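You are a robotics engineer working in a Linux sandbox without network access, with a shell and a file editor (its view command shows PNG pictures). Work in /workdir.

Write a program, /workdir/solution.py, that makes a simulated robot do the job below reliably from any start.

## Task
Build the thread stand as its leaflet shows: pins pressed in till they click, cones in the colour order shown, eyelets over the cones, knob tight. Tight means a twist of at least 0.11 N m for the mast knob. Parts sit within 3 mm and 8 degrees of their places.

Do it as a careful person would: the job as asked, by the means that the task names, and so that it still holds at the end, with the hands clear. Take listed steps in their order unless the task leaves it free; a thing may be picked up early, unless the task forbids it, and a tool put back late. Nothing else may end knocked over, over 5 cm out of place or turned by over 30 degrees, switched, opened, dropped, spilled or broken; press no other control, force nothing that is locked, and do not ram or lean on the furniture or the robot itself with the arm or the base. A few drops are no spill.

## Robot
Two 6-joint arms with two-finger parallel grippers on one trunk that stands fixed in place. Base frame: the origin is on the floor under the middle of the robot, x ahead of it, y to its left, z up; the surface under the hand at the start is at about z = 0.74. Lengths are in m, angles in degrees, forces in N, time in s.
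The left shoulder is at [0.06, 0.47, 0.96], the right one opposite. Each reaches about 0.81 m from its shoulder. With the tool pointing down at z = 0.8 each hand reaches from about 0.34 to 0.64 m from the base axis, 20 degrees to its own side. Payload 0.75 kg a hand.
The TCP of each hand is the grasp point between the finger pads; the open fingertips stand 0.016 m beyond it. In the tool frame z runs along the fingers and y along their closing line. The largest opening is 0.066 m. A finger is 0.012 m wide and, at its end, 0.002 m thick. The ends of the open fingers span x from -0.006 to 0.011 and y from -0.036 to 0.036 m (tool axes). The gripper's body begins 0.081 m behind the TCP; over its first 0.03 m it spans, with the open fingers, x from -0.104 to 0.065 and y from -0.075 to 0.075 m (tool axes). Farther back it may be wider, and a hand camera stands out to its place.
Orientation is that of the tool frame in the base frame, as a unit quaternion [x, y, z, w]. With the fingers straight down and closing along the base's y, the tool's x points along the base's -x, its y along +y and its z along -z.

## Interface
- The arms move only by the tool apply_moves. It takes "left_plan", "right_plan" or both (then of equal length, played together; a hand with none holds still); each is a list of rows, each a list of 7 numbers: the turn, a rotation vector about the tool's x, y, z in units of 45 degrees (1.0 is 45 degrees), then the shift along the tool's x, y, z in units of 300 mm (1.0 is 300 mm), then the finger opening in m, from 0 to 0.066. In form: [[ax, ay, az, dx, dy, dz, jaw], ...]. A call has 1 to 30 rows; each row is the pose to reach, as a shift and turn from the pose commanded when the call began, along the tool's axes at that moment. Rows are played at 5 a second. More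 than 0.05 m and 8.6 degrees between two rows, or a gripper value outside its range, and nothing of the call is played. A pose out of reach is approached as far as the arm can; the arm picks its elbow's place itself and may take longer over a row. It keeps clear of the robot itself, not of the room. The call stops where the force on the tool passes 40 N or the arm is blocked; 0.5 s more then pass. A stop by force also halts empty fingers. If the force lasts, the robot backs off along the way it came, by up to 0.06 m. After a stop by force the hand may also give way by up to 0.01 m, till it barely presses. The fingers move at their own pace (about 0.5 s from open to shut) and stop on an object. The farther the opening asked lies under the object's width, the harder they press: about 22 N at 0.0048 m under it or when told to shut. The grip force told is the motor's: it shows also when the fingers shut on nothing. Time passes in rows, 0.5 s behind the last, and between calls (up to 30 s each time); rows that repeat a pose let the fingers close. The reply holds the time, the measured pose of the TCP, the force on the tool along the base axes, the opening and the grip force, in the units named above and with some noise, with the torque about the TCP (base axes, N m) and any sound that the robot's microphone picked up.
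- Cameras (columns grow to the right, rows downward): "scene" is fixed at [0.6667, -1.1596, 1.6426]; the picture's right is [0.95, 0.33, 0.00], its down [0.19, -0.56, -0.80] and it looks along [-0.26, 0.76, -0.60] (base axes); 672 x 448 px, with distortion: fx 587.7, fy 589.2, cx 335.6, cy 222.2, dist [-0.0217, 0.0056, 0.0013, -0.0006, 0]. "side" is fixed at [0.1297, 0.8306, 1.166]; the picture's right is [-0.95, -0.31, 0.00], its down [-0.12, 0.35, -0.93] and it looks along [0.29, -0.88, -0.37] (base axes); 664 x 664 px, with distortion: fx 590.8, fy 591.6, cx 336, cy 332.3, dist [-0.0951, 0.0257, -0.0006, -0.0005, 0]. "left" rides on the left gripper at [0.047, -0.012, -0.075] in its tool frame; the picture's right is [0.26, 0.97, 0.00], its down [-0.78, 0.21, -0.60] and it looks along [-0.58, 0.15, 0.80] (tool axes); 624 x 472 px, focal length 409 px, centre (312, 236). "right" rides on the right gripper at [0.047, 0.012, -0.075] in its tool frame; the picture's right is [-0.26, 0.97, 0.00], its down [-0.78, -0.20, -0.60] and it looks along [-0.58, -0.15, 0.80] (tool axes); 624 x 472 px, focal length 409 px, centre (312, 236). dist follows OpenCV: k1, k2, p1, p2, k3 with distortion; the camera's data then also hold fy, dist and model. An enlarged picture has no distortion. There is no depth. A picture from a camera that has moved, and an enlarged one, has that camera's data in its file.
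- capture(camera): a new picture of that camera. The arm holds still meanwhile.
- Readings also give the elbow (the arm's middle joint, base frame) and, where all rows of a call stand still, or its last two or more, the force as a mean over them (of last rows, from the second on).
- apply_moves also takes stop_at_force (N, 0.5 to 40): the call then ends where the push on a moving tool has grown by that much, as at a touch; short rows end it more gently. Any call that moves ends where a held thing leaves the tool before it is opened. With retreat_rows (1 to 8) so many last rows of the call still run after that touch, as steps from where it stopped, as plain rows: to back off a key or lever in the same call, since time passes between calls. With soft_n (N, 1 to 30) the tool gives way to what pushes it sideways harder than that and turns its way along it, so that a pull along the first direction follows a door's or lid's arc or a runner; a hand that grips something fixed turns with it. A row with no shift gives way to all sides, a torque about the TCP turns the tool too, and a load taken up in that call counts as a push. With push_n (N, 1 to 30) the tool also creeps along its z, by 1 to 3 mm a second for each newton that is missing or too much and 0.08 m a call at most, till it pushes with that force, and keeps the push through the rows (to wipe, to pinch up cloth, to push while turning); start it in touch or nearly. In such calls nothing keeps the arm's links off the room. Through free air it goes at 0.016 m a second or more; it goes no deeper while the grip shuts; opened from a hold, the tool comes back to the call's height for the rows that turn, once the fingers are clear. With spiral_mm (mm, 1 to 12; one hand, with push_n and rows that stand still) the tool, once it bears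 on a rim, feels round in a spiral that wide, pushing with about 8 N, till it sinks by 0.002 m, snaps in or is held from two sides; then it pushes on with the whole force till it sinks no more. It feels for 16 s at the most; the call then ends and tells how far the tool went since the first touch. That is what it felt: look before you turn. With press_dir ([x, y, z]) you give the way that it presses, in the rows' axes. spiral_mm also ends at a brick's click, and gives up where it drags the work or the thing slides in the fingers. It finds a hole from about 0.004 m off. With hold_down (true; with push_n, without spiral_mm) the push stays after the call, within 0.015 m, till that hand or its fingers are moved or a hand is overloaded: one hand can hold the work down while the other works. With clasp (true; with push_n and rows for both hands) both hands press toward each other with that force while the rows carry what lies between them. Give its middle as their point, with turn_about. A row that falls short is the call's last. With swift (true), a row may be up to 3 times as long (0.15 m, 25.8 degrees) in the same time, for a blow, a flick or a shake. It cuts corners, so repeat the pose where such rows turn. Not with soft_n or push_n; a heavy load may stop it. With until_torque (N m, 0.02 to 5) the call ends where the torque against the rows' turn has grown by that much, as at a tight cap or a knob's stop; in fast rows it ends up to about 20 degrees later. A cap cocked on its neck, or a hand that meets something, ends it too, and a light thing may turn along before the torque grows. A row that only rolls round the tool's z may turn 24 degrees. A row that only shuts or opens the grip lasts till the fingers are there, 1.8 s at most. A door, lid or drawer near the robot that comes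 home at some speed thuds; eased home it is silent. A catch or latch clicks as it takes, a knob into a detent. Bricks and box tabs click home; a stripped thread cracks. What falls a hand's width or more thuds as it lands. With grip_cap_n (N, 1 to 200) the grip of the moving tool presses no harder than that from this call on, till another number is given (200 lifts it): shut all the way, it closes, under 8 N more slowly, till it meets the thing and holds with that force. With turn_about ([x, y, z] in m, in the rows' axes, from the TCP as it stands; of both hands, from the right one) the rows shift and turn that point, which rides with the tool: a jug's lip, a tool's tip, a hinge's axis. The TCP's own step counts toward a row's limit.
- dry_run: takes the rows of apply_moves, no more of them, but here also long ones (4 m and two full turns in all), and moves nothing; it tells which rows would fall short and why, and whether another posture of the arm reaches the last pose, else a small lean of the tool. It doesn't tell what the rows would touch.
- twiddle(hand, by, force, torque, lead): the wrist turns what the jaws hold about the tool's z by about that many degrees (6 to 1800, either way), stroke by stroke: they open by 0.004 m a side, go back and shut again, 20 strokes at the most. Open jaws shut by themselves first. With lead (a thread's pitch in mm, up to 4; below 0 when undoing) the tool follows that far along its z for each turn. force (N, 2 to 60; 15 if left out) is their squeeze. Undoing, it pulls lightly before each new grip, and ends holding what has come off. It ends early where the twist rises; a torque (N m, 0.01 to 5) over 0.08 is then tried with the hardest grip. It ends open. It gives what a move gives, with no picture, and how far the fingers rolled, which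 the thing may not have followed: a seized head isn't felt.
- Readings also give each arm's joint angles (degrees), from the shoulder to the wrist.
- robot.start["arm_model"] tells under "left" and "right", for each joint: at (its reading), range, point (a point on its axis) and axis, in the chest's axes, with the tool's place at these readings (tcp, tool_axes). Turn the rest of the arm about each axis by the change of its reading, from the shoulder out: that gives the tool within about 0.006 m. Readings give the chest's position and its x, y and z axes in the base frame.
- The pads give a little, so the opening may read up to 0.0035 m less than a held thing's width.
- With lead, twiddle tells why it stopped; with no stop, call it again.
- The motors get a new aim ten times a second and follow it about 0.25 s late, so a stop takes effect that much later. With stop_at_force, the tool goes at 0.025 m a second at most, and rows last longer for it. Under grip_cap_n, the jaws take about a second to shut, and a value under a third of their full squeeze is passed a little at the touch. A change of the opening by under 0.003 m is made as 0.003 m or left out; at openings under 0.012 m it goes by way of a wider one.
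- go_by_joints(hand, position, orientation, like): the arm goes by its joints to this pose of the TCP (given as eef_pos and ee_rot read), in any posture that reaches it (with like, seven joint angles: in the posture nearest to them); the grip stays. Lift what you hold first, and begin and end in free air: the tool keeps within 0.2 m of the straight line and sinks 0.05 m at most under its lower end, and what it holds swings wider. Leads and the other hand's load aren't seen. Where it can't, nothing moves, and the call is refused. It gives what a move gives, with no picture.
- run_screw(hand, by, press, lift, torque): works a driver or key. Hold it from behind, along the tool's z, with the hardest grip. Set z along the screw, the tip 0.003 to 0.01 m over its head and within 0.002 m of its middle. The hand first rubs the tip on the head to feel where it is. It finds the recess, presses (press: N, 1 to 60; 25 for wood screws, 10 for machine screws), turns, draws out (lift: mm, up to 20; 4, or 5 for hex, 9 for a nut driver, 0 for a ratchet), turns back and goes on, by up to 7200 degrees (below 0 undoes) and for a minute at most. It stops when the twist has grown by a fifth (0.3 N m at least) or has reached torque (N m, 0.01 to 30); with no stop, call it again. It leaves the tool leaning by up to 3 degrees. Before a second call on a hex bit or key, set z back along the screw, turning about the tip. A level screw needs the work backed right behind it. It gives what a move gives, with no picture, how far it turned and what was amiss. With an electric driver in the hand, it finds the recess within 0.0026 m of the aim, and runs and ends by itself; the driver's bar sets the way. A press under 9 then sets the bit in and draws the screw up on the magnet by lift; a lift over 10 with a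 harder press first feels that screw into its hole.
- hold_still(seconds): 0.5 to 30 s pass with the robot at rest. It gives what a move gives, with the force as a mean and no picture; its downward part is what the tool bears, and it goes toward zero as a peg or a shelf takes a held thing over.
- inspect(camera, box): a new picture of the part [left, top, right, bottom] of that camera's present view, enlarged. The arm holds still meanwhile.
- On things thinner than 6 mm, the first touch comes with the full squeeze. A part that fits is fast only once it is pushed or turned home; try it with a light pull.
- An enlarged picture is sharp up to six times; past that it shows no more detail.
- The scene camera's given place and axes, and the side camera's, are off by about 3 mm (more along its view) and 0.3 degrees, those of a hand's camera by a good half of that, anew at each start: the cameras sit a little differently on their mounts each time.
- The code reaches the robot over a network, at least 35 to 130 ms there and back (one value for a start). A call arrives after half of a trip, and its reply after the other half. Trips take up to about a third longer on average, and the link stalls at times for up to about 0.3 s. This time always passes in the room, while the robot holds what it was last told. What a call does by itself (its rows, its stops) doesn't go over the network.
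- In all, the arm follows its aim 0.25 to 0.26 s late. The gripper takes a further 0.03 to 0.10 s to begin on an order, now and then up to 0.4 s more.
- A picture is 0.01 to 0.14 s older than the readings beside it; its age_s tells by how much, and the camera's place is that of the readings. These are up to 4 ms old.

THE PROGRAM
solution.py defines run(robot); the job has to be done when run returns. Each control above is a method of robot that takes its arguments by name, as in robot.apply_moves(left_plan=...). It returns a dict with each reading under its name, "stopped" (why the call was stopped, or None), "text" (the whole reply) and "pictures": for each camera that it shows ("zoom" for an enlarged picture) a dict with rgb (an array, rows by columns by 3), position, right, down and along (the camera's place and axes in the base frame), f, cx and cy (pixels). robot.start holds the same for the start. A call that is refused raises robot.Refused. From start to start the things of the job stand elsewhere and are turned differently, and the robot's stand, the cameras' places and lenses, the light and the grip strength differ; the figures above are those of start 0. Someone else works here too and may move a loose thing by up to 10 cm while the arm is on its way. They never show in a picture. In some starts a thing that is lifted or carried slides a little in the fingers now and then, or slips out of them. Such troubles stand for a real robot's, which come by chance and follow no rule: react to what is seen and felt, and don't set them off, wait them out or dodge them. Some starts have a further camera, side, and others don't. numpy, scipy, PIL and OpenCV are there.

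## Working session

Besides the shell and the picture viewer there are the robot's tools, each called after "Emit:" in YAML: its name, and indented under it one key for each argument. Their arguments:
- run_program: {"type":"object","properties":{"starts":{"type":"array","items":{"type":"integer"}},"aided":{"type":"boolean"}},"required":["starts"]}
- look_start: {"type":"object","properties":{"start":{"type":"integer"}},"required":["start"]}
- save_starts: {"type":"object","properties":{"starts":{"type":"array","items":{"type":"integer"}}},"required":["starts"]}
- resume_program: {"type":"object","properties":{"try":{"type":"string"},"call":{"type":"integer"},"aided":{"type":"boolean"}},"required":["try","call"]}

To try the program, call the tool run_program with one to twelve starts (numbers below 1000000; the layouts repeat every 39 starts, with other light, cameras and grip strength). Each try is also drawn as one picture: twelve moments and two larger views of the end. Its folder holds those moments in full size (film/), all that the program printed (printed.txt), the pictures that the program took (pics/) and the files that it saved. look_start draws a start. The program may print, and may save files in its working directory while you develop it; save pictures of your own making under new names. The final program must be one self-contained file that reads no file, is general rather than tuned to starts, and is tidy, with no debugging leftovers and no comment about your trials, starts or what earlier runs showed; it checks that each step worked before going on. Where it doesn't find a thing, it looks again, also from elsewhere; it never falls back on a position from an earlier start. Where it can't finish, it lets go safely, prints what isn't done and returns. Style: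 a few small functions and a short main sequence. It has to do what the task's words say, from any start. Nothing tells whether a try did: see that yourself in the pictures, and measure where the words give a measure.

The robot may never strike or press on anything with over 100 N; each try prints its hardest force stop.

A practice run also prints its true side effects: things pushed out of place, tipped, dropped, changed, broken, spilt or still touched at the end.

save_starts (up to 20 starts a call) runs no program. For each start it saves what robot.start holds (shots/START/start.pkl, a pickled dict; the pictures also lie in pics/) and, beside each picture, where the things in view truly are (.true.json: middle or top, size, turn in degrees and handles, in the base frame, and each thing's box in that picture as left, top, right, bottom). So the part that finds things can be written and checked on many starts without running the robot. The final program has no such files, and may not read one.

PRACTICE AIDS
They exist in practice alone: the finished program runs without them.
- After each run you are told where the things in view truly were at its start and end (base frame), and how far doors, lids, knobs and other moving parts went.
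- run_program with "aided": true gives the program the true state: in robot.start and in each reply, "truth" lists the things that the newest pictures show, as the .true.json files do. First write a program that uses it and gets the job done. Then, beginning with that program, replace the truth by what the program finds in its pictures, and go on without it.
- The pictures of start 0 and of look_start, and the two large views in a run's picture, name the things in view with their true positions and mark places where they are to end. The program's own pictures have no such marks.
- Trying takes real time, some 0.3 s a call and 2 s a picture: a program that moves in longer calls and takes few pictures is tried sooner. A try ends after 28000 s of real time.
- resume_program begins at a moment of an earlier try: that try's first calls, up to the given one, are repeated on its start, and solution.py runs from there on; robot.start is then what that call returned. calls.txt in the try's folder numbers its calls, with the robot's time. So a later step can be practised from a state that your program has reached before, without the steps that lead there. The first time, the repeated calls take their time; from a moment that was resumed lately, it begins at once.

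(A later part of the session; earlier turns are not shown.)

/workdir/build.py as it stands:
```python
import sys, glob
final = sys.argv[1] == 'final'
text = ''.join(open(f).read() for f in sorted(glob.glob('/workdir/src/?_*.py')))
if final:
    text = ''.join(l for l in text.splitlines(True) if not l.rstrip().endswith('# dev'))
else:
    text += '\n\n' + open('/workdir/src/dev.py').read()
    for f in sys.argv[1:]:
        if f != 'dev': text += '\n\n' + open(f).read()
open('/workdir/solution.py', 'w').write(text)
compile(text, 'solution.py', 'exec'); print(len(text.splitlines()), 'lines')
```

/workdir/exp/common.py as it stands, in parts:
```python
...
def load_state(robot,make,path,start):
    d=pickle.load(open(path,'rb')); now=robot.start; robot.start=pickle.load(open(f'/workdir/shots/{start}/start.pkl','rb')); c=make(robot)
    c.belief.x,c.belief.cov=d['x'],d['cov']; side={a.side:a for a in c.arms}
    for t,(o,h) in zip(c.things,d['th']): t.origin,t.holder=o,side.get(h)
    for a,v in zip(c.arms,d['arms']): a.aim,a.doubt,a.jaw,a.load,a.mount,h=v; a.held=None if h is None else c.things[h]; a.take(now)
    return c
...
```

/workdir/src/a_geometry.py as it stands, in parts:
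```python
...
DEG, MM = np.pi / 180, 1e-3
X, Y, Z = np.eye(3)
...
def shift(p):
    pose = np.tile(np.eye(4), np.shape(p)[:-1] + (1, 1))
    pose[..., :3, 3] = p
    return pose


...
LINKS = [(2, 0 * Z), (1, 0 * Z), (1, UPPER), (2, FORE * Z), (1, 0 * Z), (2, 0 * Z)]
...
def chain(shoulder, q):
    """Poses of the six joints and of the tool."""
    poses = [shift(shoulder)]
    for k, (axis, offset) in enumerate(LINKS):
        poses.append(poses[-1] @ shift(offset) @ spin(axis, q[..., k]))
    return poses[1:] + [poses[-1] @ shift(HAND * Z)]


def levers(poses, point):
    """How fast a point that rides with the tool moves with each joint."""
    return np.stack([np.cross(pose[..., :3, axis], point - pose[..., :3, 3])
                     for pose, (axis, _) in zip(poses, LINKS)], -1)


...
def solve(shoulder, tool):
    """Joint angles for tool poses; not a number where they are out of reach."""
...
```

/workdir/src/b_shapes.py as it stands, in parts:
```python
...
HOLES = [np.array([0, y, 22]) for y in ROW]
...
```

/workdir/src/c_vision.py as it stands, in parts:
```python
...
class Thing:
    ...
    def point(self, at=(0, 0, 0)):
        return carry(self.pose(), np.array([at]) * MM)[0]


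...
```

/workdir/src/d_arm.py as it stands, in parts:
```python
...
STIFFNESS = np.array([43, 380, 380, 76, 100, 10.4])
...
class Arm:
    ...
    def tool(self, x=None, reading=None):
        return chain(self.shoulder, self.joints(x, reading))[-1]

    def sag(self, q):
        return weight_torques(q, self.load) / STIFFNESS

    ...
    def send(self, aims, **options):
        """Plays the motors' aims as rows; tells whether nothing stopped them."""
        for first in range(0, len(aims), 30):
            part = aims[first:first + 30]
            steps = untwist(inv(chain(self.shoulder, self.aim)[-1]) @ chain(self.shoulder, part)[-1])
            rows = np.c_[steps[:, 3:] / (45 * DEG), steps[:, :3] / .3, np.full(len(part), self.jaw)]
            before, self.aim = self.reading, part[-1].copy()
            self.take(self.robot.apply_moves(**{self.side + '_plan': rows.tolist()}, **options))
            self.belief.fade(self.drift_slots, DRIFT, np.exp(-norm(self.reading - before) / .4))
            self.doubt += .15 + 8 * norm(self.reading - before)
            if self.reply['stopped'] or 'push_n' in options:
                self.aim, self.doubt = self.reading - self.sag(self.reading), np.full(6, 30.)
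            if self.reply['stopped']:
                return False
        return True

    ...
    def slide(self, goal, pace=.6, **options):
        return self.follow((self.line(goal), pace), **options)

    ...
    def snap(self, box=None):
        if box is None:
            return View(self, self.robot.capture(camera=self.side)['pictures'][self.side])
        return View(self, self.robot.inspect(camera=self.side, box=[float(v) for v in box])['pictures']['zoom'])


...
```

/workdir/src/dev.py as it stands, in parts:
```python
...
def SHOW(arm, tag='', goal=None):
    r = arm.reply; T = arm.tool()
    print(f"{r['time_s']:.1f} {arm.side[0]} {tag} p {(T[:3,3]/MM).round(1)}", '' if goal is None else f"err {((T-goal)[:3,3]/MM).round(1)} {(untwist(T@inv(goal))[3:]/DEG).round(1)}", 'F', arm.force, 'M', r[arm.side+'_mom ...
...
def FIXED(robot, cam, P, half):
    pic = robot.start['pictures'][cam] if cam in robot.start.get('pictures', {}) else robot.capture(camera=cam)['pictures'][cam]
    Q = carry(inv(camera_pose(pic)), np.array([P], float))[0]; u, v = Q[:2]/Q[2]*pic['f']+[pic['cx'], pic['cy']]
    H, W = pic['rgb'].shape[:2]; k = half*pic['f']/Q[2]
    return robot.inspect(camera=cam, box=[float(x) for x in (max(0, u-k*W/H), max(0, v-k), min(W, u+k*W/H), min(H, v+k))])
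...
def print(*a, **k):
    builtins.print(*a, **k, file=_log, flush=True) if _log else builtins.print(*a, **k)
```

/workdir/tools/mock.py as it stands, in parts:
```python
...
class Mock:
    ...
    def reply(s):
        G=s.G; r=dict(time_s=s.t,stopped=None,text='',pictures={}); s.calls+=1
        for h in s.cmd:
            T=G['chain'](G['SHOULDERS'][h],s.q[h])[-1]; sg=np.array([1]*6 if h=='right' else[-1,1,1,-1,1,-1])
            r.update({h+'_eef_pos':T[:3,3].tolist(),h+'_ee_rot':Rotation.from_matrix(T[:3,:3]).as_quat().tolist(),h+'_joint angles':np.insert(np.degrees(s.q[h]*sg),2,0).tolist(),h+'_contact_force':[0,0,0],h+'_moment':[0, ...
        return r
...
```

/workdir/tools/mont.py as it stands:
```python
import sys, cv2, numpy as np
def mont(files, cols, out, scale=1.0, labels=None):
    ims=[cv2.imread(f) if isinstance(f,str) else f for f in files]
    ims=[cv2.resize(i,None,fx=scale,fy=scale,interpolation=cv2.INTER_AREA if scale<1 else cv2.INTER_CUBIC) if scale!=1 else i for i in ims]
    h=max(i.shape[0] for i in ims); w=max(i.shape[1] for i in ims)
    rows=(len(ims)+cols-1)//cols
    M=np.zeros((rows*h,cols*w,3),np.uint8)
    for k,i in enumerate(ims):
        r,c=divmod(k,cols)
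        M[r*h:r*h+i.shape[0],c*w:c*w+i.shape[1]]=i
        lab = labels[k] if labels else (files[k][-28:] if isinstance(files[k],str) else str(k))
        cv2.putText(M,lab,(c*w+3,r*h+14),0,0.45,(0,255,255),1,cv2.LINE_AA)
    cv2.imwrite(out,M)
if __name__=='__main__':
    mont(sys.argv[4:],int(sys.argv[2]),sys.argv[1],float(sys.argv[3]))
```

```bash
cd /workdir; d=$(ls -d runs/* | tail -1); cut -c1-260 $d/log.txt; python tools/mont.py view/a.png 4 0.7 $(ls $d/pics/*.png | tail -12)
```

```text
   fit 1 r base share 0.95 n 159 w 2.5 d [-0.6  1.1  0.9] [ 0.5  2.1 -3.4] sd [0.15 0.28 0.36 0.08 0.17 0.06] 
   fit 2 r base share 0.98 n 105 w 1.3 d [ 0.9 -0.5  0.8] [ 0.1  0.1 -0. ] sd [0.19 0.08 0.18 0.1  0.08 0.1 ] 
   fit 3 r base share 0.99 n 119 w 1.1 d [-0.2  0.5 -0.1] [0.1 0.1 0.1] sd [0.18 0.13 0.17 0.05 0.08 0.06] 
   fit 4 r pin share 0.51 n 90 w 2.7 d [-0.6  0.1 -2. ] [0.2 0.1 0. ] sd [0.95 0.5  0.25 0.26 0.44 0.28] 
   fit 5 r pin share 0.49 n 72 w 1.3 d [ 0.5  0.  -0.1] [-0.1 -0.1  0. ] sd [0.71 0.37 0.22 0.24 0.43 0.27] 
18.4 r settle p [ 587.1 -141.   800. ] err [ 2.  -1.1  6.4] [ 0.3 -0.9 -0.1] F [-1.5 -0.8  7.6] M [-0.33, 0.05, -0.03] gap 0.03 0.1  
20.3 r settle p [ 588.1 -137.7  800.1] err [3.  2.3 6.4] [ 0.2 -0.9  0.2] F [-1.2 -0.8 11.1] M [-0.5, 0.01, -0.01] gap 0.0301 0.3  
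22.1 r settle p [ 588.1 -139.2  798.6] err [3.  0.8 4.9] [ 0.  -0.8  0.4] F [ 1.9  0.5 10.5] M [-0.52, 0.03, 0.02] gap 0.03 0.1  
23.9 r settle p [ 586.1 -138.8  797.3] err [1.  1.2 3.6] [ 0.4 -0.2  0. ] F [ 2.3  1.3 10.1] M [-0.49, 0.04, -0.03] gap 0.03 0.0  
24.9 r gripped p [ 584.  -139.4  792.4] err [-1.1  0.6 -1.3] [ 0.2  0.3 -0.2] F [ 0.75 -0.2   9.63] M [-0.04, -0.03, 0.05] gap 0.0063 33.6  
26.6 r lifted p [ 579.3 -142.3  834.2]  F [-0.6  0.2 -3.5] M [0.05, -0.09, -0.05] gap 0.0063 33.5  
   fit 6 r pin share 0.76 n 28 w 1.7 d [-0.3  1.5 -0.2] [ 0.   0.1 -0.1] sd [0.49 0.21 0.55 0.39 0.88 1.01] 
in hand [-0.     0.001 -0.     0.     0.002 -0.001]
   fit 7 r base share 0.85 n 49 w 0.5 d [-0.2  0.2 -0.1] [-0.  0.  0.] sd [0.1  0.06 0.11 0.06 0.07 0.06] 
   fit 8 r pin share 1.00 n 28 w 0.7 d [ 0.3  0.1 -0.3] [-0.   0.1 -0. ] sd [0.39 0.17 0.41 0.36 0.82 1.01] 
30.9 r settle p [493.2 -45.2 810.9] err [ 1.3 -0.9 -2.2] [-0.1 -0.  -0.3] F [1.6 1.3 3.5] M [-0.12, 0.1, 0.07] gap 0.0063 33.2  
32.7 r settle p [490.4 -44.  811.7] err [-1.5  0.3 -1.4] [-0.2  0.1  0.4] F [1.1 0.8 2.5] M [-0.08, 0.07, 0.04] gap 0.0063 32.9  
34.5 r settle p [490.7 -45.  811.5] err [-1.2 -0.7 -1.6] [-0.1  0.3 -0.2] F [-0.6 -1.2  1.7] M [0.02, -0.07, 0.04] gap 0.0063 32.8  
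36.4 r settle p [492.9 -44.7 812.3] err [ 1.  -0.4 -0.7] [-0.1  0.2  0.1] F [-0.6 -1.2  0.9] M [-0.02, -0.1, 0.07] gap 0.0063 32.5  
tip [ 0.815 -0.37   1.262]
STATE hover call 30
40.5 r spiral p [494.  -41.9 797.7]  F [-2.6  -3.6   7.04] M [0.09, -0.13, -0.02] gap 0.0066 32.8 stopped in row 3 (right hand): it sank and bears again, or is held from two sides; the commanded pose is now the measured one {'the right tool went since the firs
0, -1.7, 1.7]
right_mean force: [-2.6, -3.6, 7.04]
right_moment: [0.09, -0.13, -0.02]
right_finger_gap: 0.0066
right_finger_force: 32.8
right_joint angles: [44.2, 43.8, 0.0, 81.6, 2.2, 19.9, 2.5]
right_elbow: [0.24, -0.2952, 1.135]
right joints allow a turn about the tool's z of: [170.0, -180.0]
the right tool went since the first touch: [0.0008, 0.0009, -0.012]
chest position: [0.0002, -0.0, 0.9598]
chest axes: [[1.0, 0.0, 0.0001], [0.0, 1.0, 0.0], [-0.0001, 0.0, 1.0]]
stopped in row 3 (right hand): it sank and bears again, or is held from two sides; the commanded pose is now the measured one
tip [  2.281   2.978 -13.31 ]
43.4 r push p [503.2 -32.2 780.1]  F [-7.44 -8.26 14.28] M [-0.33, 0.29, 0.05] gap 0.0022 33.5  {'heard': 'snap'}
tip [ 13.792  14.514 -30.745]
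   fit 9 r base share 0.81 n 101 w 1.1 d [0.1 0.5 0.8] [ 0.1 -0.1  0. ] sd [0.12 0.09 0.12 0.05 0.06 0.06] 
[0.492 0.085 0.74 ]
```

View /workdir/view/a.png

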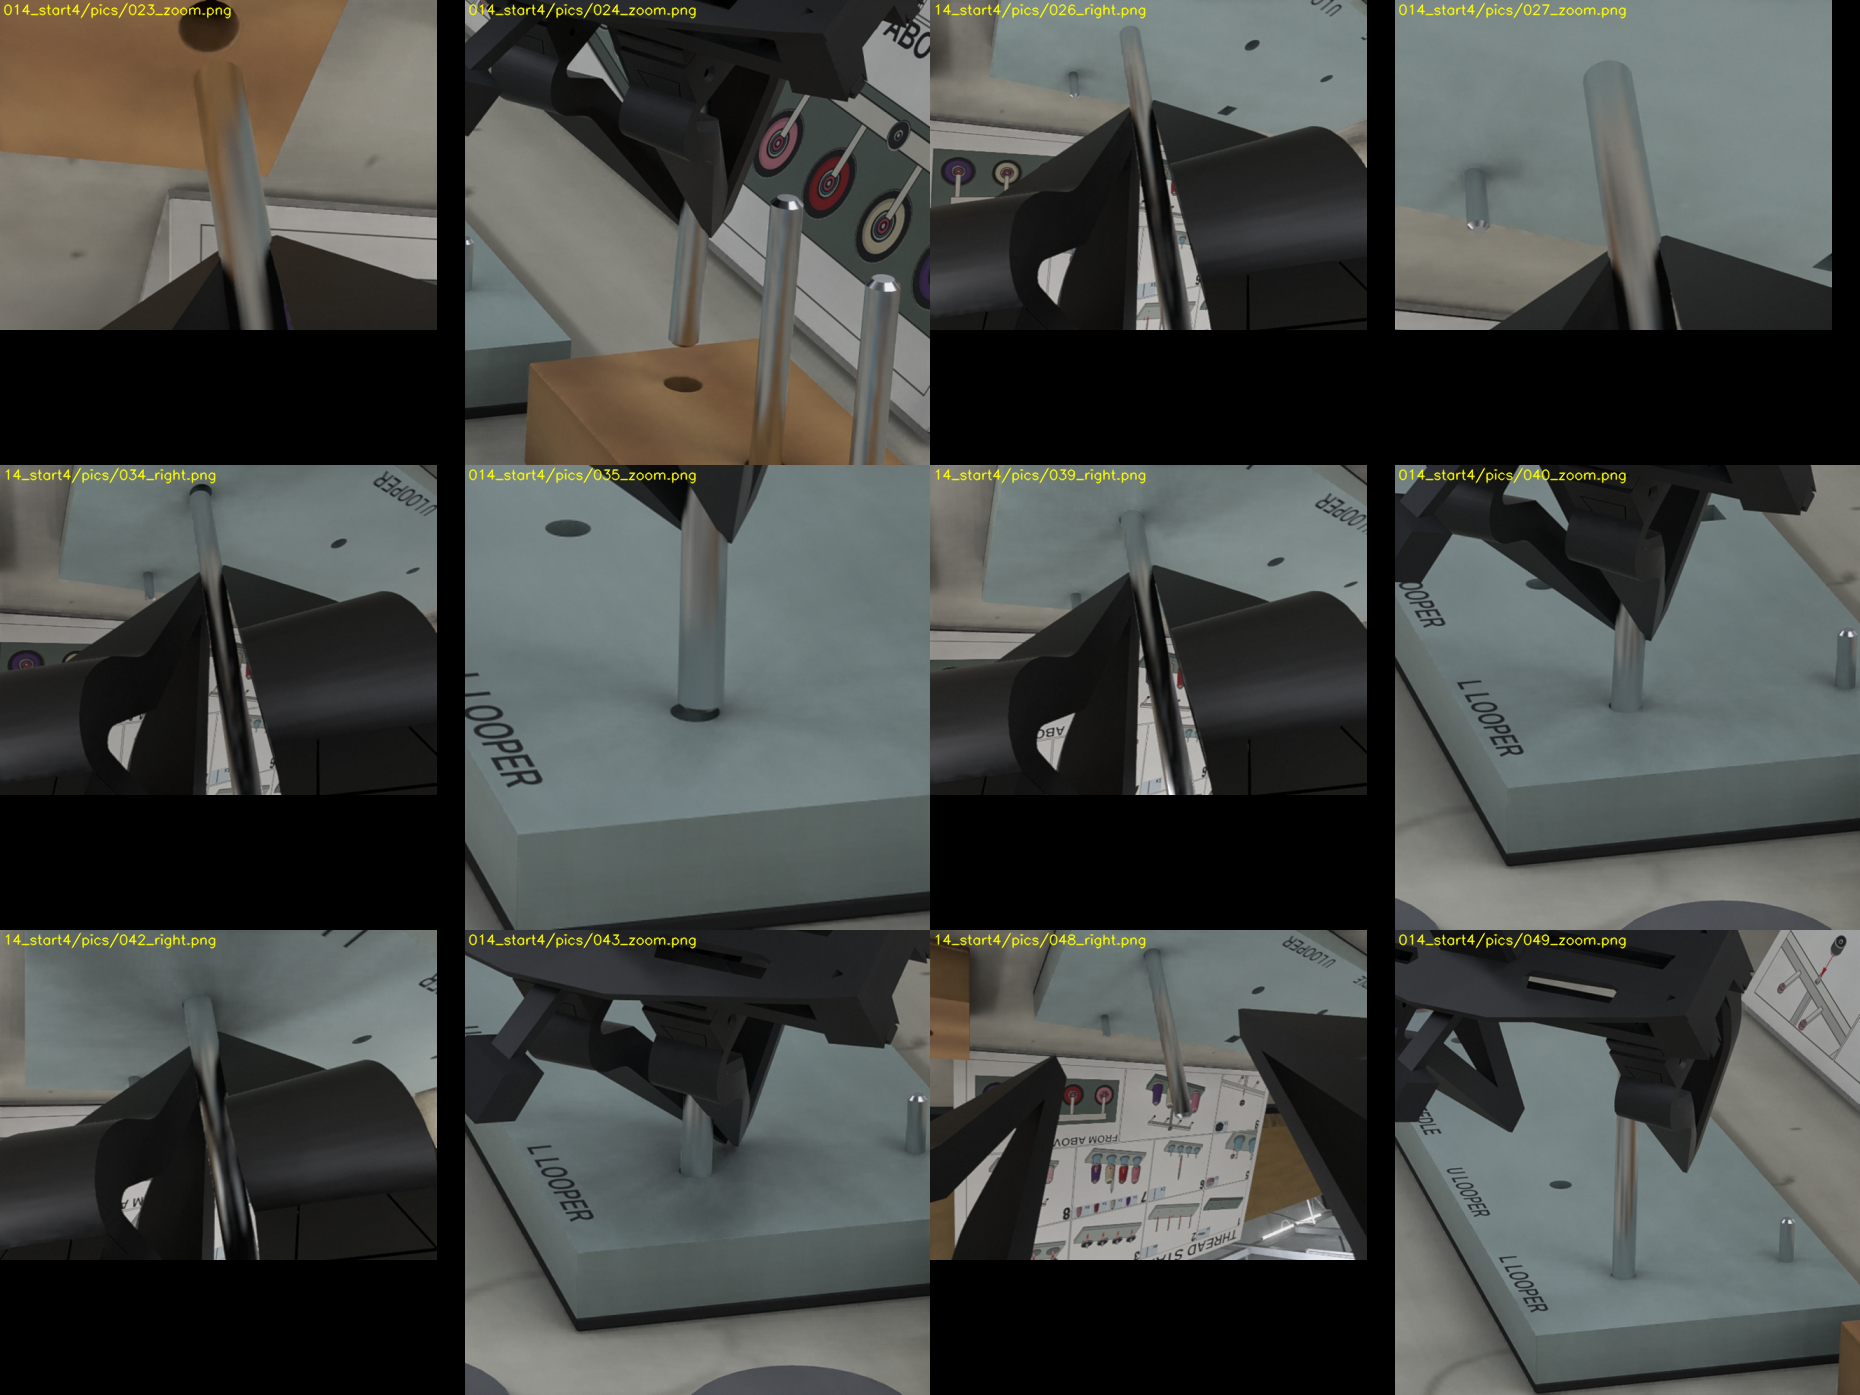

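```bash
cd /workdir; d=$(ls -d runs/* | tail -1); cat $d/calls.txt | tr '\n' ';' | cut -c1-1500; ls $d/film; python tools/mont.py view/a.png 3 0.8 $(ls $d/pics/*.png | head -10 | tail -3) $(ls $d/fits/00[458].jpg)
```

```text
1 3.0 s apply_moves;2 6.3 s apply_moves;3 6.4 s capture;4 9.8 s apply_moves;5 9.9 s capture;6 12.0 s apply_moves;7 12.1 s capture;8 13.0 s apply_moves;9 15.1 s apply_moves;10 15.2 s capture;11 15.3 s inspect;12 18.4 s apply_moves;13 20.3 s apply_moves;14 22.1 s apply_moves;15 23.9 s apply_moves;16 24.9 s apply_moves;17 26.6 s apply_moves;18 26.7 s capture;19 26.8 s inspect;20 27.0 s inspect;21 28.7 s apply_moves;22 28.8 s capture;23 28.9 s inspect;24 30.9 s apply_moves;25 32.7 s apply_moves;26 34.5 s apply_moves;27 36.4 s apply_moves;28 36.5 s capture;29 36.6 s inspect;30 37.4 s apply_moves;31 40.5 s apply_moves;32 40.7 s capture;33 40.8 s inspect;34 43.4 s apply_moves;35 43.5 s capture;36 43.7 s inspect;37 44.5 s apply_moves;38 46.2 s apply_moves;39 47.2 s apply_moves;40 47.3 s capture;41 47.5 s inspect;
00_0s.png
01_6s.png
02_12s.png
03_12s.png
04_18s.png
05_24s.png
06_29s.png
07_35s.png
08_41s.png
09_41s.png
10_46s.png
11_48s.png
```

View /workdir/view/a.png

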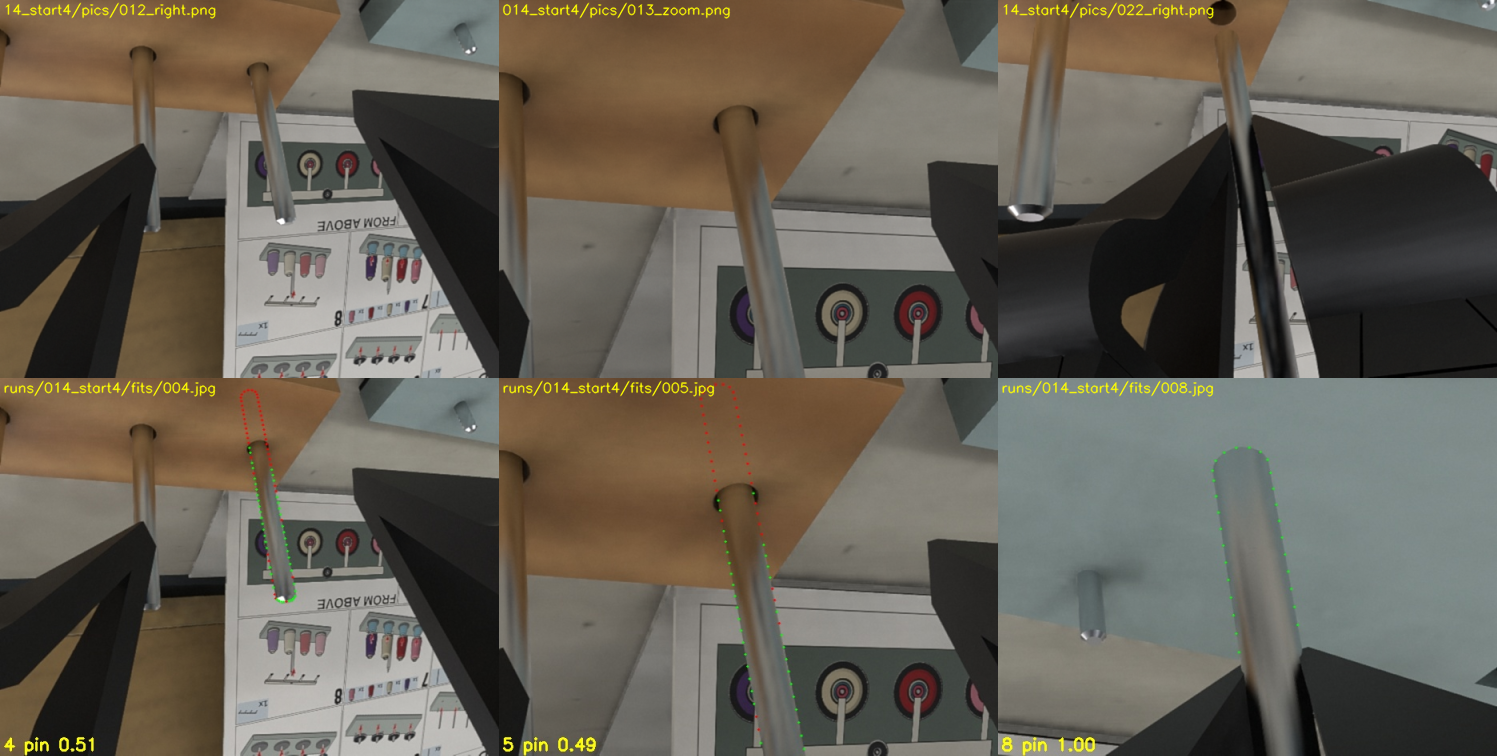

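```bash
cd /workdir; python - <<'E'
s=open('src/d_arm.py').read()
s=s.replace("""            if self.reply['stopped'] or 'push_n' in options:
                self.aim, self.doubt = self.reading - self.sag(self.reading), np.full(6, 30.)
""","""            if self.reply['stopped'] or 'push_n' in options:
                self.aim, self.doubt = self.reading.copy(), np.full(6, 30.)
""")
open('src/d_arm.py','w').write(s)
E
cat > exp/e5.py <<'E'
def run(robot):
    c=load_state(robot,start4,'/workdir/runs/014_start4/hover.state',4); L,R=c.arms; pin=c.pins[0]; P=c.base.point(HOLES[3])
    T=R.tool(); T=shift(P-pin.point())@T
    def report(tag):
        SHOW(R,tag); poses=chain(R.shoulder,R.reading); J=np.r_[levers(poses,poses[-1][:3,3]),np.transpose([p[:3,a] for p,(a,_) in zip(poses,LINKS)])]
        print('    tip',((pin.point()-P)/MM).round(1),'tau',(J.T@np.r_[R.force,R.reply['right_moment']]).round(2),'lag',((R.reading-R.aim-R.sag(R.reading))/DEG).round(2))
    for depth in (2,6,10,14):
        R.slide(shift(-depth*MM*Z)@T,.08,free=False); R.send(np.array([R.aim]*3)); report(f'depth {depth}')
    q=solve(R.shoulder,shift(-14*MM*Z)@T); poses=chain(R.shoulder,q); a0=R.aim.copy()
    for F in (4,8,12,16,20,24,28,32):
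        aim=a0-F*Z@levers(poses,poses[-1][:3,3])/STIFFNESS
        R.send(np.array([(R.aim+aim)/2,aim])); report(f'push {F}')
        if R.reply['stopped']: break
        R.send(np.array([aim]*3)); report('   hold')
        if R.reply['stopped']: break
    R.snap(); FIXED(robot,'side',P,.06)
E
python build.py exp/common.py exp/e5.py
```

```text
722 lines
```

Emit:
resume_program:
  try: "runs/014_start4"
  call: 30
  aided: true

```text
start 4: the program ran to its end; ended at 65 s after 26 calls; force stops 0; side effects: ts pin0 is still touched; picture: runs/015_start4/film.png
truly, at the start (base frame, m): felt pad middle [0.394, -0.128, 0.744], turned -2.0 degrees; cone holder middle [0.357, -0.364, 0.759], turned 176.0 degrees; overlock cone middle [0.57, 0.494, 0.795], turned 160.0 degrees; felt pad middle [0.486, -0.156, 0.744], turned -103.0 degrees; cone holder middle [0.499, -0.321, 0.759], turned -17.0 degrees; overlock cone middle [0.479, 0.507, 0.795], turned 115.0 degrees; felt pad middle [0.341, 0.017, 0.744], turned 157.0 degrees; cone holder middle [0.448, -0.397, 0.759], turned -106.0 degrees; overlock cone middle [0.584, 0.396, 0.795], turned -32.0 degrees; felt pad middle [0.343, -0.264, 0.744], turned -21.0 degrees; cone holder middle [0.318, -0.132, 0.759], turned 64.0 degrees; overlock cone middle [0.488, 0.326, 0.795], turned 96.0 degrees; mast middle [0.584, -0.34, 0.856], turned -90.0 degrees; guide bar middle [0.357, 0.411, 0.746], turned -81.0 degrees; wound bobbin middle [0.371, 0.159, 0.745], turned 111.0 degrees; spool pin middle [0.585, -0.14, 0.795], turned -90.0 degrees
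truly, at the end (base frame, m): felt pad middle [0.394, -0.128, 0.744], turned -2.0 degrees; cone holder middle [0.357, -0.364, 0.759], turned 176.0 degrees; overlock cone middle [0.57, 0.494, 0.795], turned 160.0 degrees; felt pad middle [0.486, -0.156, 0.744], turned -103.0 degrees; cone holder middle [0.499, -0.321, 0.759], turned -17.0 degrees; overlock cone middle [0.479, 0.507, 0.795], turned 115.0 degrees; felt pad middle [0.341, 0.017, 0.744], turned 157.0 degrees; cone holder middle [0.448, -0.397, 0.759], turned -106.0 degrees; overlock cone middle [0.584, 0.396, 0.795], turned -32.0 degrees; felt pad middle [0.343, -0.264, 0.744], turned -21.0 degrees; cone holder middle [0.318, -0.132, 0.759], turned 64.0 degrees; overlock cone middle [0.488, 0.326, 0.795], turned 96.0 degrees; mast middle [0.583, -0.342, 0.856], turned -89.0 degrees; guide bar middle [0.357, 0.411, 0.746], turned -81.0 degrees; wound bobbin middle [0.371, 0.159, 0.745], turned 111.0 degrees; spool pin middle [0.491, -0.045, 0.795], turned -82.0 degrees
```

```bash
cd /workdir; d=$(ls -d runs/* | tail -1); cut -c1-200 $d/log.txt
```

```text
39.6 r depth 2 p [491.9 -44.2 808.5]  F [0.63 0.2  1.28] M [-0.02, 0.05, -0.02] gap 0.0063 33.1  
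    tip [-0.3 -0.  -2.6] tau [-0.2  -0.82 -0.61  0.01 -0.19  0.03] lag [-0.25 -0.7  -0.55  0.21  0.23 -0.45]
41.8 r depth 6 p [491.8 -43.9 805.8]  F [-0.78 -1.06  2.64] M [-0.05, 0.03, 0.01] gap 0.0066 33.1  
    tip [-0.2  0.1 -5.3] tau [-0.12 -1.34 -0.46 -0.03 -0.02 -0.02] lag [ 0.16 -0.84 -0.59 -0.33  0.41 -0.21]
44.0 r depth 10 p [492.  -44.  802.8]  F [-3.76 -2.69  4.3 ] M [-0.04, 0.08, -0.01] gap 0.0066 33.3  
    tip [-0.1  0.1 -8.3] tau [ 0.42 -1.8   0.08  0.08  0.37  0.02] lag [ 0.31 -0.94 -0.64 -0.43  0.58  0.51]
46.3 r depth 14 p [491.9 -44.  799.4]  F [-3.95 -2.84  4.92] M [-0.06, 0.08, -0.04] gap 0.0066 32.7  
    tip [ -0.3   0.1 -11.7] tau [ 0.41 -2.11 -0.03  0.09  0.35  0.04] lag [ 0.3  -1.02 -0.63 -0.36  0.66  0.54]
47.3 r push 4 p [492.2 -43.6 798.7]  F [0.  1.1 5.6] M [-0.09, 0.11, -0.02] gap 0.0066 33.1  
    tip [  0.2   0.7 -12.3] tau [ 0.46 -3.38 -2.12  0.09 -0.61  0.03] lag [ 0.31 -1.31 -0.69 -0.35 -0.17  0.44]
48.5 r    hold p [492.2 -43.6 798.5]  F [0.21 0.84 6.36] M [-0.07, 0.11, 0.01] gap 0.0066 32.9  
    tip [  0.3   0.7 -12.5] tau [ 0.28 -3.85 -2.39  0.06 -0.7   0.01] lag [ 0.31 -1.3  -0.63 -0.35 -0.29  0.44]
49.6 r push 8 p [492.4 -43.8 797.6]  F [-2.8 -1.6  7.7] M [0.14, -0.1, 0.0] gap 0.0066 33.2  
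    tip [  0.4   0.6 -13.4] tau [ 0.49 -4.33 -1.86  0.09 -0.51  0.02] lag [ 0.25 -1.56 -0.85 -0.04 -0.65  0.14]
50.9 r    hold p [492.3 -43.6 797.5]  F [-2.72 -1.86  8.03] M [0.18, -0.13, 0.04] gap 0.0066 33.2  
    tip [  0.4   0.5 -13.5] tau [ 0.39 -4.56 -1.98  0.06 -0.57 -0.01] lag [ 0.32 -1.5  -1.02 -0.55 -0.4   0.34]
51.9 r push 12 p [492.2 -43.6 796.7]  F [-1.8 -0.1 10.8] M [0.1, -0.14, -0.04] gap 0.0066 33.5  
    tip [  0.1   0.7 -14.3] tau [ 0.68 -6.5  -3.55  0.11 -1.14  0.02] lag [ 0.22 -1.79 -1.21  0.46 -0.74 -0.46]
53.1 r    hold p [492.2 -43.6 796.7]  F [-1.51 -0.69 10.03] M [0.15, -0.12, 0.0] gap 0.0066 32.4  
    tip [  0.1   0.7 -14.3] tau [ 0.34 -6.02 -3.23  0.08 -1.05  0.01] lag [ 0.21 -1.79 -1.21  0.56 -0.74 -0.47]
54.1 r push 16 p [492.  -44.  794.5]  F [ 3.   4.3 10.8] M [-0.02, -0.02, 0.01] gap 0.0066 32.4  
    tip [ -0.1   0.2 -16.5] tau [ 0.6  -7.4  -5.59  0.08 -2.05 -0.02] lag [ 0.21 -1.94 -1.37  0.46 -1.18 -0.56]
55.3 r    hold p [491.9 -44.1 794.5]  F [ 2.89  3.65 10.34] M [0.02, -0.01, 0.01] gap 0.0066 33.2  
    tip [ -0.2   0.1 -16.6] tau [ 0.37 -7.05 -5.27  0.08 -1.93 -0.  ] lag [ 0.21 -1.96 -1.29  0.46 -1.28 -0.56]
56.4 r push 20 p [491.4 -44.4 792.7]  F [ 0.7  1.1 11.2] M [0.26, -0.21, 0.03] gap 0.0066 32.7  {'heard': 'snap'}
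    tip [ -0.7  -0.5 -18.4] tau [ 0.21 -7.33 -4.73  0.06 -1.78 -0.01] lag [ 0.3  -2.13 -1.64 -0.24 -1.26 -0.06]
57.6 r    hold p [491.3 -44.4 792.7]  F [ 0.59  1.18 11.55] M [0.24, -0.19, 0.03] gap 0.0066 33.2  
    tip [ -0.8  -0.5 -18.4] tau [ 0.29 -7.5  -4.82  0.07 -1.78 -0.01] lag [ 0.31 -2.14 -1.63 -0.34 -1.25  0.04]
58.6 r push 24 p [491.4 -44.3 792.6]  F [ 4.3  4.  14.5] M [0.1, 0.01, 0.12] gap 0.0066 33.0  
    tip [ -0.7  -0.5 -18.5] tau [ 0.03 -9.83 -7.2   0.02 -2.64 -0.06] lag [ 0.32 -2.49 -1.86 -0.43 -1.53  0.14]
59.8 r    hold p [491.3 -44.3 792.6]  F [ 4.68  4.9  14.14] M [0.05, 0.0, 0.06] gap 0.0066 33.0  
    tip [ -0.8  -0.5 -18.5] tau [ 0.2  -9.73 -7.35  0.05 -2.72 -0.03] lag [ 0.33 -2.49 -1.85 -0.43 -1.52  0.24]
60.9 r push 28 p [491.4 -44.5 792.5]  F [ 2.2  2.6 16.7] M [0.19, -0.22, -0.06] gap 0.0066 32.9  
    tip [ -0.9  -0.4 -18.5] tau [  0.13 -10.97  -7.36   0.1   -2.7    0.04] lag [ 0.21 -2.86 -2.06  0.47 -1.78 -0.37]
62.1 r    hold p [491.4 -44.5 792.5]  F [ 1.64  2.49 16.38] M [0.24, -0.22, -0.04] gap 0.0066 33.2  
    tip [ -0.9  -0.4 -18.5] tau [  0.34 -10.73  -7.12   0.13  -2.61   0.04] lag [ 0.21 -2.86 -2.06  0.47 -1.78 -0.37]
63.1 r push 32 p [491.3 -44.6 792.3]  F [ 5.4  6.2 17.4] M [0.15, -0.12, 0.02] gap 0.0066 32.8  
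    tip [ -1.   -0.5 -18.7] tau [  0.41 -12.1   -9.15   0.12  -3.47  -0.01] lag [ 0.21 -3.23 -2.19  0.48 -2.15 -0.37]
64.3 r    hold p [491.  -45.2 792. ]  F [ 5.42  5.79 17.19] M [0.08, -0.05, 0.04] gap 0.0066 32.7  
    tip [ -1.4  -1.1 -19.1] tau [  0.25 -11.82  -8.88   0.08  -3.3   -0.02] lag [ 0.19 -3.26 -2.1   0.47 -2.09 -0.37]
```

```bash
cd /workdir && ls && wc -l src/*.py exp/*.py tools/*.py && cat src/a_geometry.py
```

```text
build.py
exp
pics
runs
shots
solution.py
src
start0
tools
view
  154 src/a_geometry.py
  100 src/b_shapes.py
  136 src/c_vision.py
  147 src/d_arm.py
   31 src/dev.py
   79 src/e_plan.py
   53 exp/common.py
   39 exp/e1.py
   25 exp/e2.py
   21 exp/e3.py
   19 exp/e4.py
   16 exp/e5.py
   41 tools/an1.py
   21 tools/an2.py
   29 tools/an3.py
   16 tools/an4.py
   19 tools/cam.py
   47 tools/dev.py
   24 tools/kin.py
    9 tools/lib.py
   48 tools/mock.py
   15 tools/mont.py
   12 tools/plot.py
   32 tools/shapefit.py
    8 tools/truth.py
   51 tools/vis.py
 1192 total
"""Builds the thread stand of the leaflet with two arms and their hand cameras."""
from itertools import product

import cv2
import numpy as np
from numpy.linalg import inv, norm
from scipy.sparse.csgraph import dijkstra
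from scipy.spatial.distance import cdist
from scipy.spatial.transform import Rotation

DEG, MM = np.pi / 180, 1e-3
X, Y, Z = np.eye(3)
TABLE = 0.74


class Trouble(Exception):
    """A step did not work out."""


# ---------------------------------------------------------------- geometry

def shift(p):
    pose = np.tile(np.eye(4), np.shape(p)[:-1] + (1, 1))
    pose[..., :3, 3] = p
    return pose


def spin(axis, angle):
    i, j = (axis + 1) % 3, (axis + 2) % 3
    pose = np.tile(np.eye(4), np.shape(angle) + (1, 1))
    pose[..., i, i] = pose[..., j, j] = np.cos(angle)
    pose[..., j, i], pose[..., i, j] = np.sin(angle), -np.sin(angle)
    return pose


def twist(v):
    pose = shift(v[:3])
    pose[:3, :3] = cv2.Rodrigues(np.array(v[3:], float))[0]
    return pose


def untwist(pose):
    return np.concatenate([pose[..., :3, 3], Rotation.from_matrix(pose[..., :3, :3]).as_rotvec()], -1)


def carry(pose, points):
    return points @ pose[..., :3, :3].swapaxes(-1, -2) + pose[..., None, :3, 3]


def unit(v):
    return v / np.maximum(norm(v, axis=-1, keepdims=True), 1e-12)


def heading(v):
    return np.arctan2(v[..., 1], v[..., 0])


def wrap(angle):
    return (angle + np.pi) % (2 * np.pi) - np.pi


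def pointing(point, azimuth, tilt):
    """Tool pose at a point, with the fingers leaning from straight down toward an azimuth."""
    return shift(point) @ spin(2, azimuth) @ spin(1, np.pi - tilt)


def slopes(function, x, step=1e-5):
    here = function(x)
    return np.stack([(function(x + step * e) - here) / step for e in np.eye(len(x))], -1)


# -------------------------------------------------------------- kinematics

SHOULDERS = {'left': np.array([.06, .47, .96]), 'right': np.array([.06, -.47, .96])}
UPPER, FORE, HAND = np.array([.05955, 0, .3]), .3, .19974
LINKS = [(2, 0 * Z), (1, 0 * Z), (1, UPPER), (2, FORE * Z), (1, 0 * Z), (2, 0 * Z)]
CRANK = np.arctan2(UPPER[0], UPPER[2])
LOWEST, HIGHEST = np.array([[-150, -98, 33, -165, 10, -165], [150, 66, 172, 165, 121, 165]]) * DEG
MASSES = [(1, .79, .75 * UPPER), (2, .32, .106 * Z), (3, .41, -.049 * Z), (4, .115, .047 * Z),
          (5, .74, np.array([-.019, 0, .105]))]


def chain(shoulder, q):
    """Poses of the six joints and of the tool."""
    poses = [shift(shoulder)]
    for k, (axis, offset) in enumerate(LINKS):
        poses.append(poses[-1] @ shift(offset) @ spin(axis, q[..., k]))
    return poses[1:] + [poses[-1] @ shift(HAND * Z)]


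def levers(poses, point):
    """How fast a point that rides with the tool moves with each joint."""
    return np.stack([np.cross(pose[..., :3, axis], point - pose[..., :3, 3])
                     for pose, (axis, _) in zip(poses, LINKS)], -1)


def weight_torques(q, load=0.):
    poses = chain(0 * Z, q)
    return sum(-9.81 * mass * levers(poses, carry(poses[link], at[None])[..., 0, :])[..., 2, :]
               * (np.arange(6) <= link) for link, mass, at in MASSES + [(5, load, HAND * Z)])


def solve(shoulder, tool):
    """Joint angles for tool poses; not a number where they are out of reach."""
    wrist = tool[..., :3, 3] - HAND * tool[..., :3, 2] - shoulder
    waist, upper = heading(wrist), norm(UPPER)
    bend = np.arccos(np.clip(((wrist ** 2).sum(-1) - upper ** 2 - FORE ** 2) / (2 * upper * FORE), -1, 1))
    lean = (np.arctan2(norm(wrist[..., :2], axis=-1), wrist[..., 2])
            - np.arctan2(FORE * np.sin(bend), upper + FORE * np.cos(bend)))
    rest = spin(1, -lean - bend) @ spin(2, -waist) @ tool
    return np.stack([waist, lean - CRANK, bend + CRANK, heading(rest[..., :, 2]),
                     np.arccos(np.clip(rest[..., 2, 2], -1, 1)), np.arctan2(rest[..., 2, 1], -rest[..., 2, 0])], -1)


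def reachable(q):
    return ((q > LOWEST) & (q < HIGHEST)).all(-1)


# ------------------------------------------------------------------ belief

class Belief:
    """One Kalman filter over the arms' reading errors and the poses of all things."""

    def __init__(self):
        self.x, self.cov = np.zeros(0), np.zeros((0, 0))

    def add(self, sigmas):
        slots = len(self.x) + np.arange(len(sigmas))
        self.x, self.cov = np.pad(self.x, (0, len(slots))), np.pad(self.cov, (0, len(slots)))
        self.fade(slots, sigmas)
        return slots

    def fade(self, slots, sigmas, keep=0.):
        """Forgets these values, or all but a share of them."""
        self.x[slots] *= keep
        self.cov[slots] *= keep
        self.cov[:, slots] *= keep
        self.cov[slots, slots] += (1 - keep ** 2) * np.square(sigmas)

    def predict(self, pose_of, slots):
        """A pose that depends on these values, its slopes and its covariance."""
        def varied(values):
            x = self.x.copy()
            x[slots] = values
            return untwist(inv(pose) @ pose_of(x))
        pose, jacobian = pose_of(self.x), np.zeros((6, len(self.x)))
        jacobian[:, slots] = slopes(varied, self.x[slots])
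        return pose, jacobian, jacobian @ self.cov @ jacobian.T + np.diag(np.repeat([.1 * MM, .02 * DEG], 3) ** 2)

    def correct(self, jacobian, before, change, after):
        gain = self.cov @ jacobian.T @ inv(before)
        self.x += gain @ change
        self.cov -= gain @ (before - after) @ gain.T
        self.cov = (self.cov + self.cov.T) / 2
```

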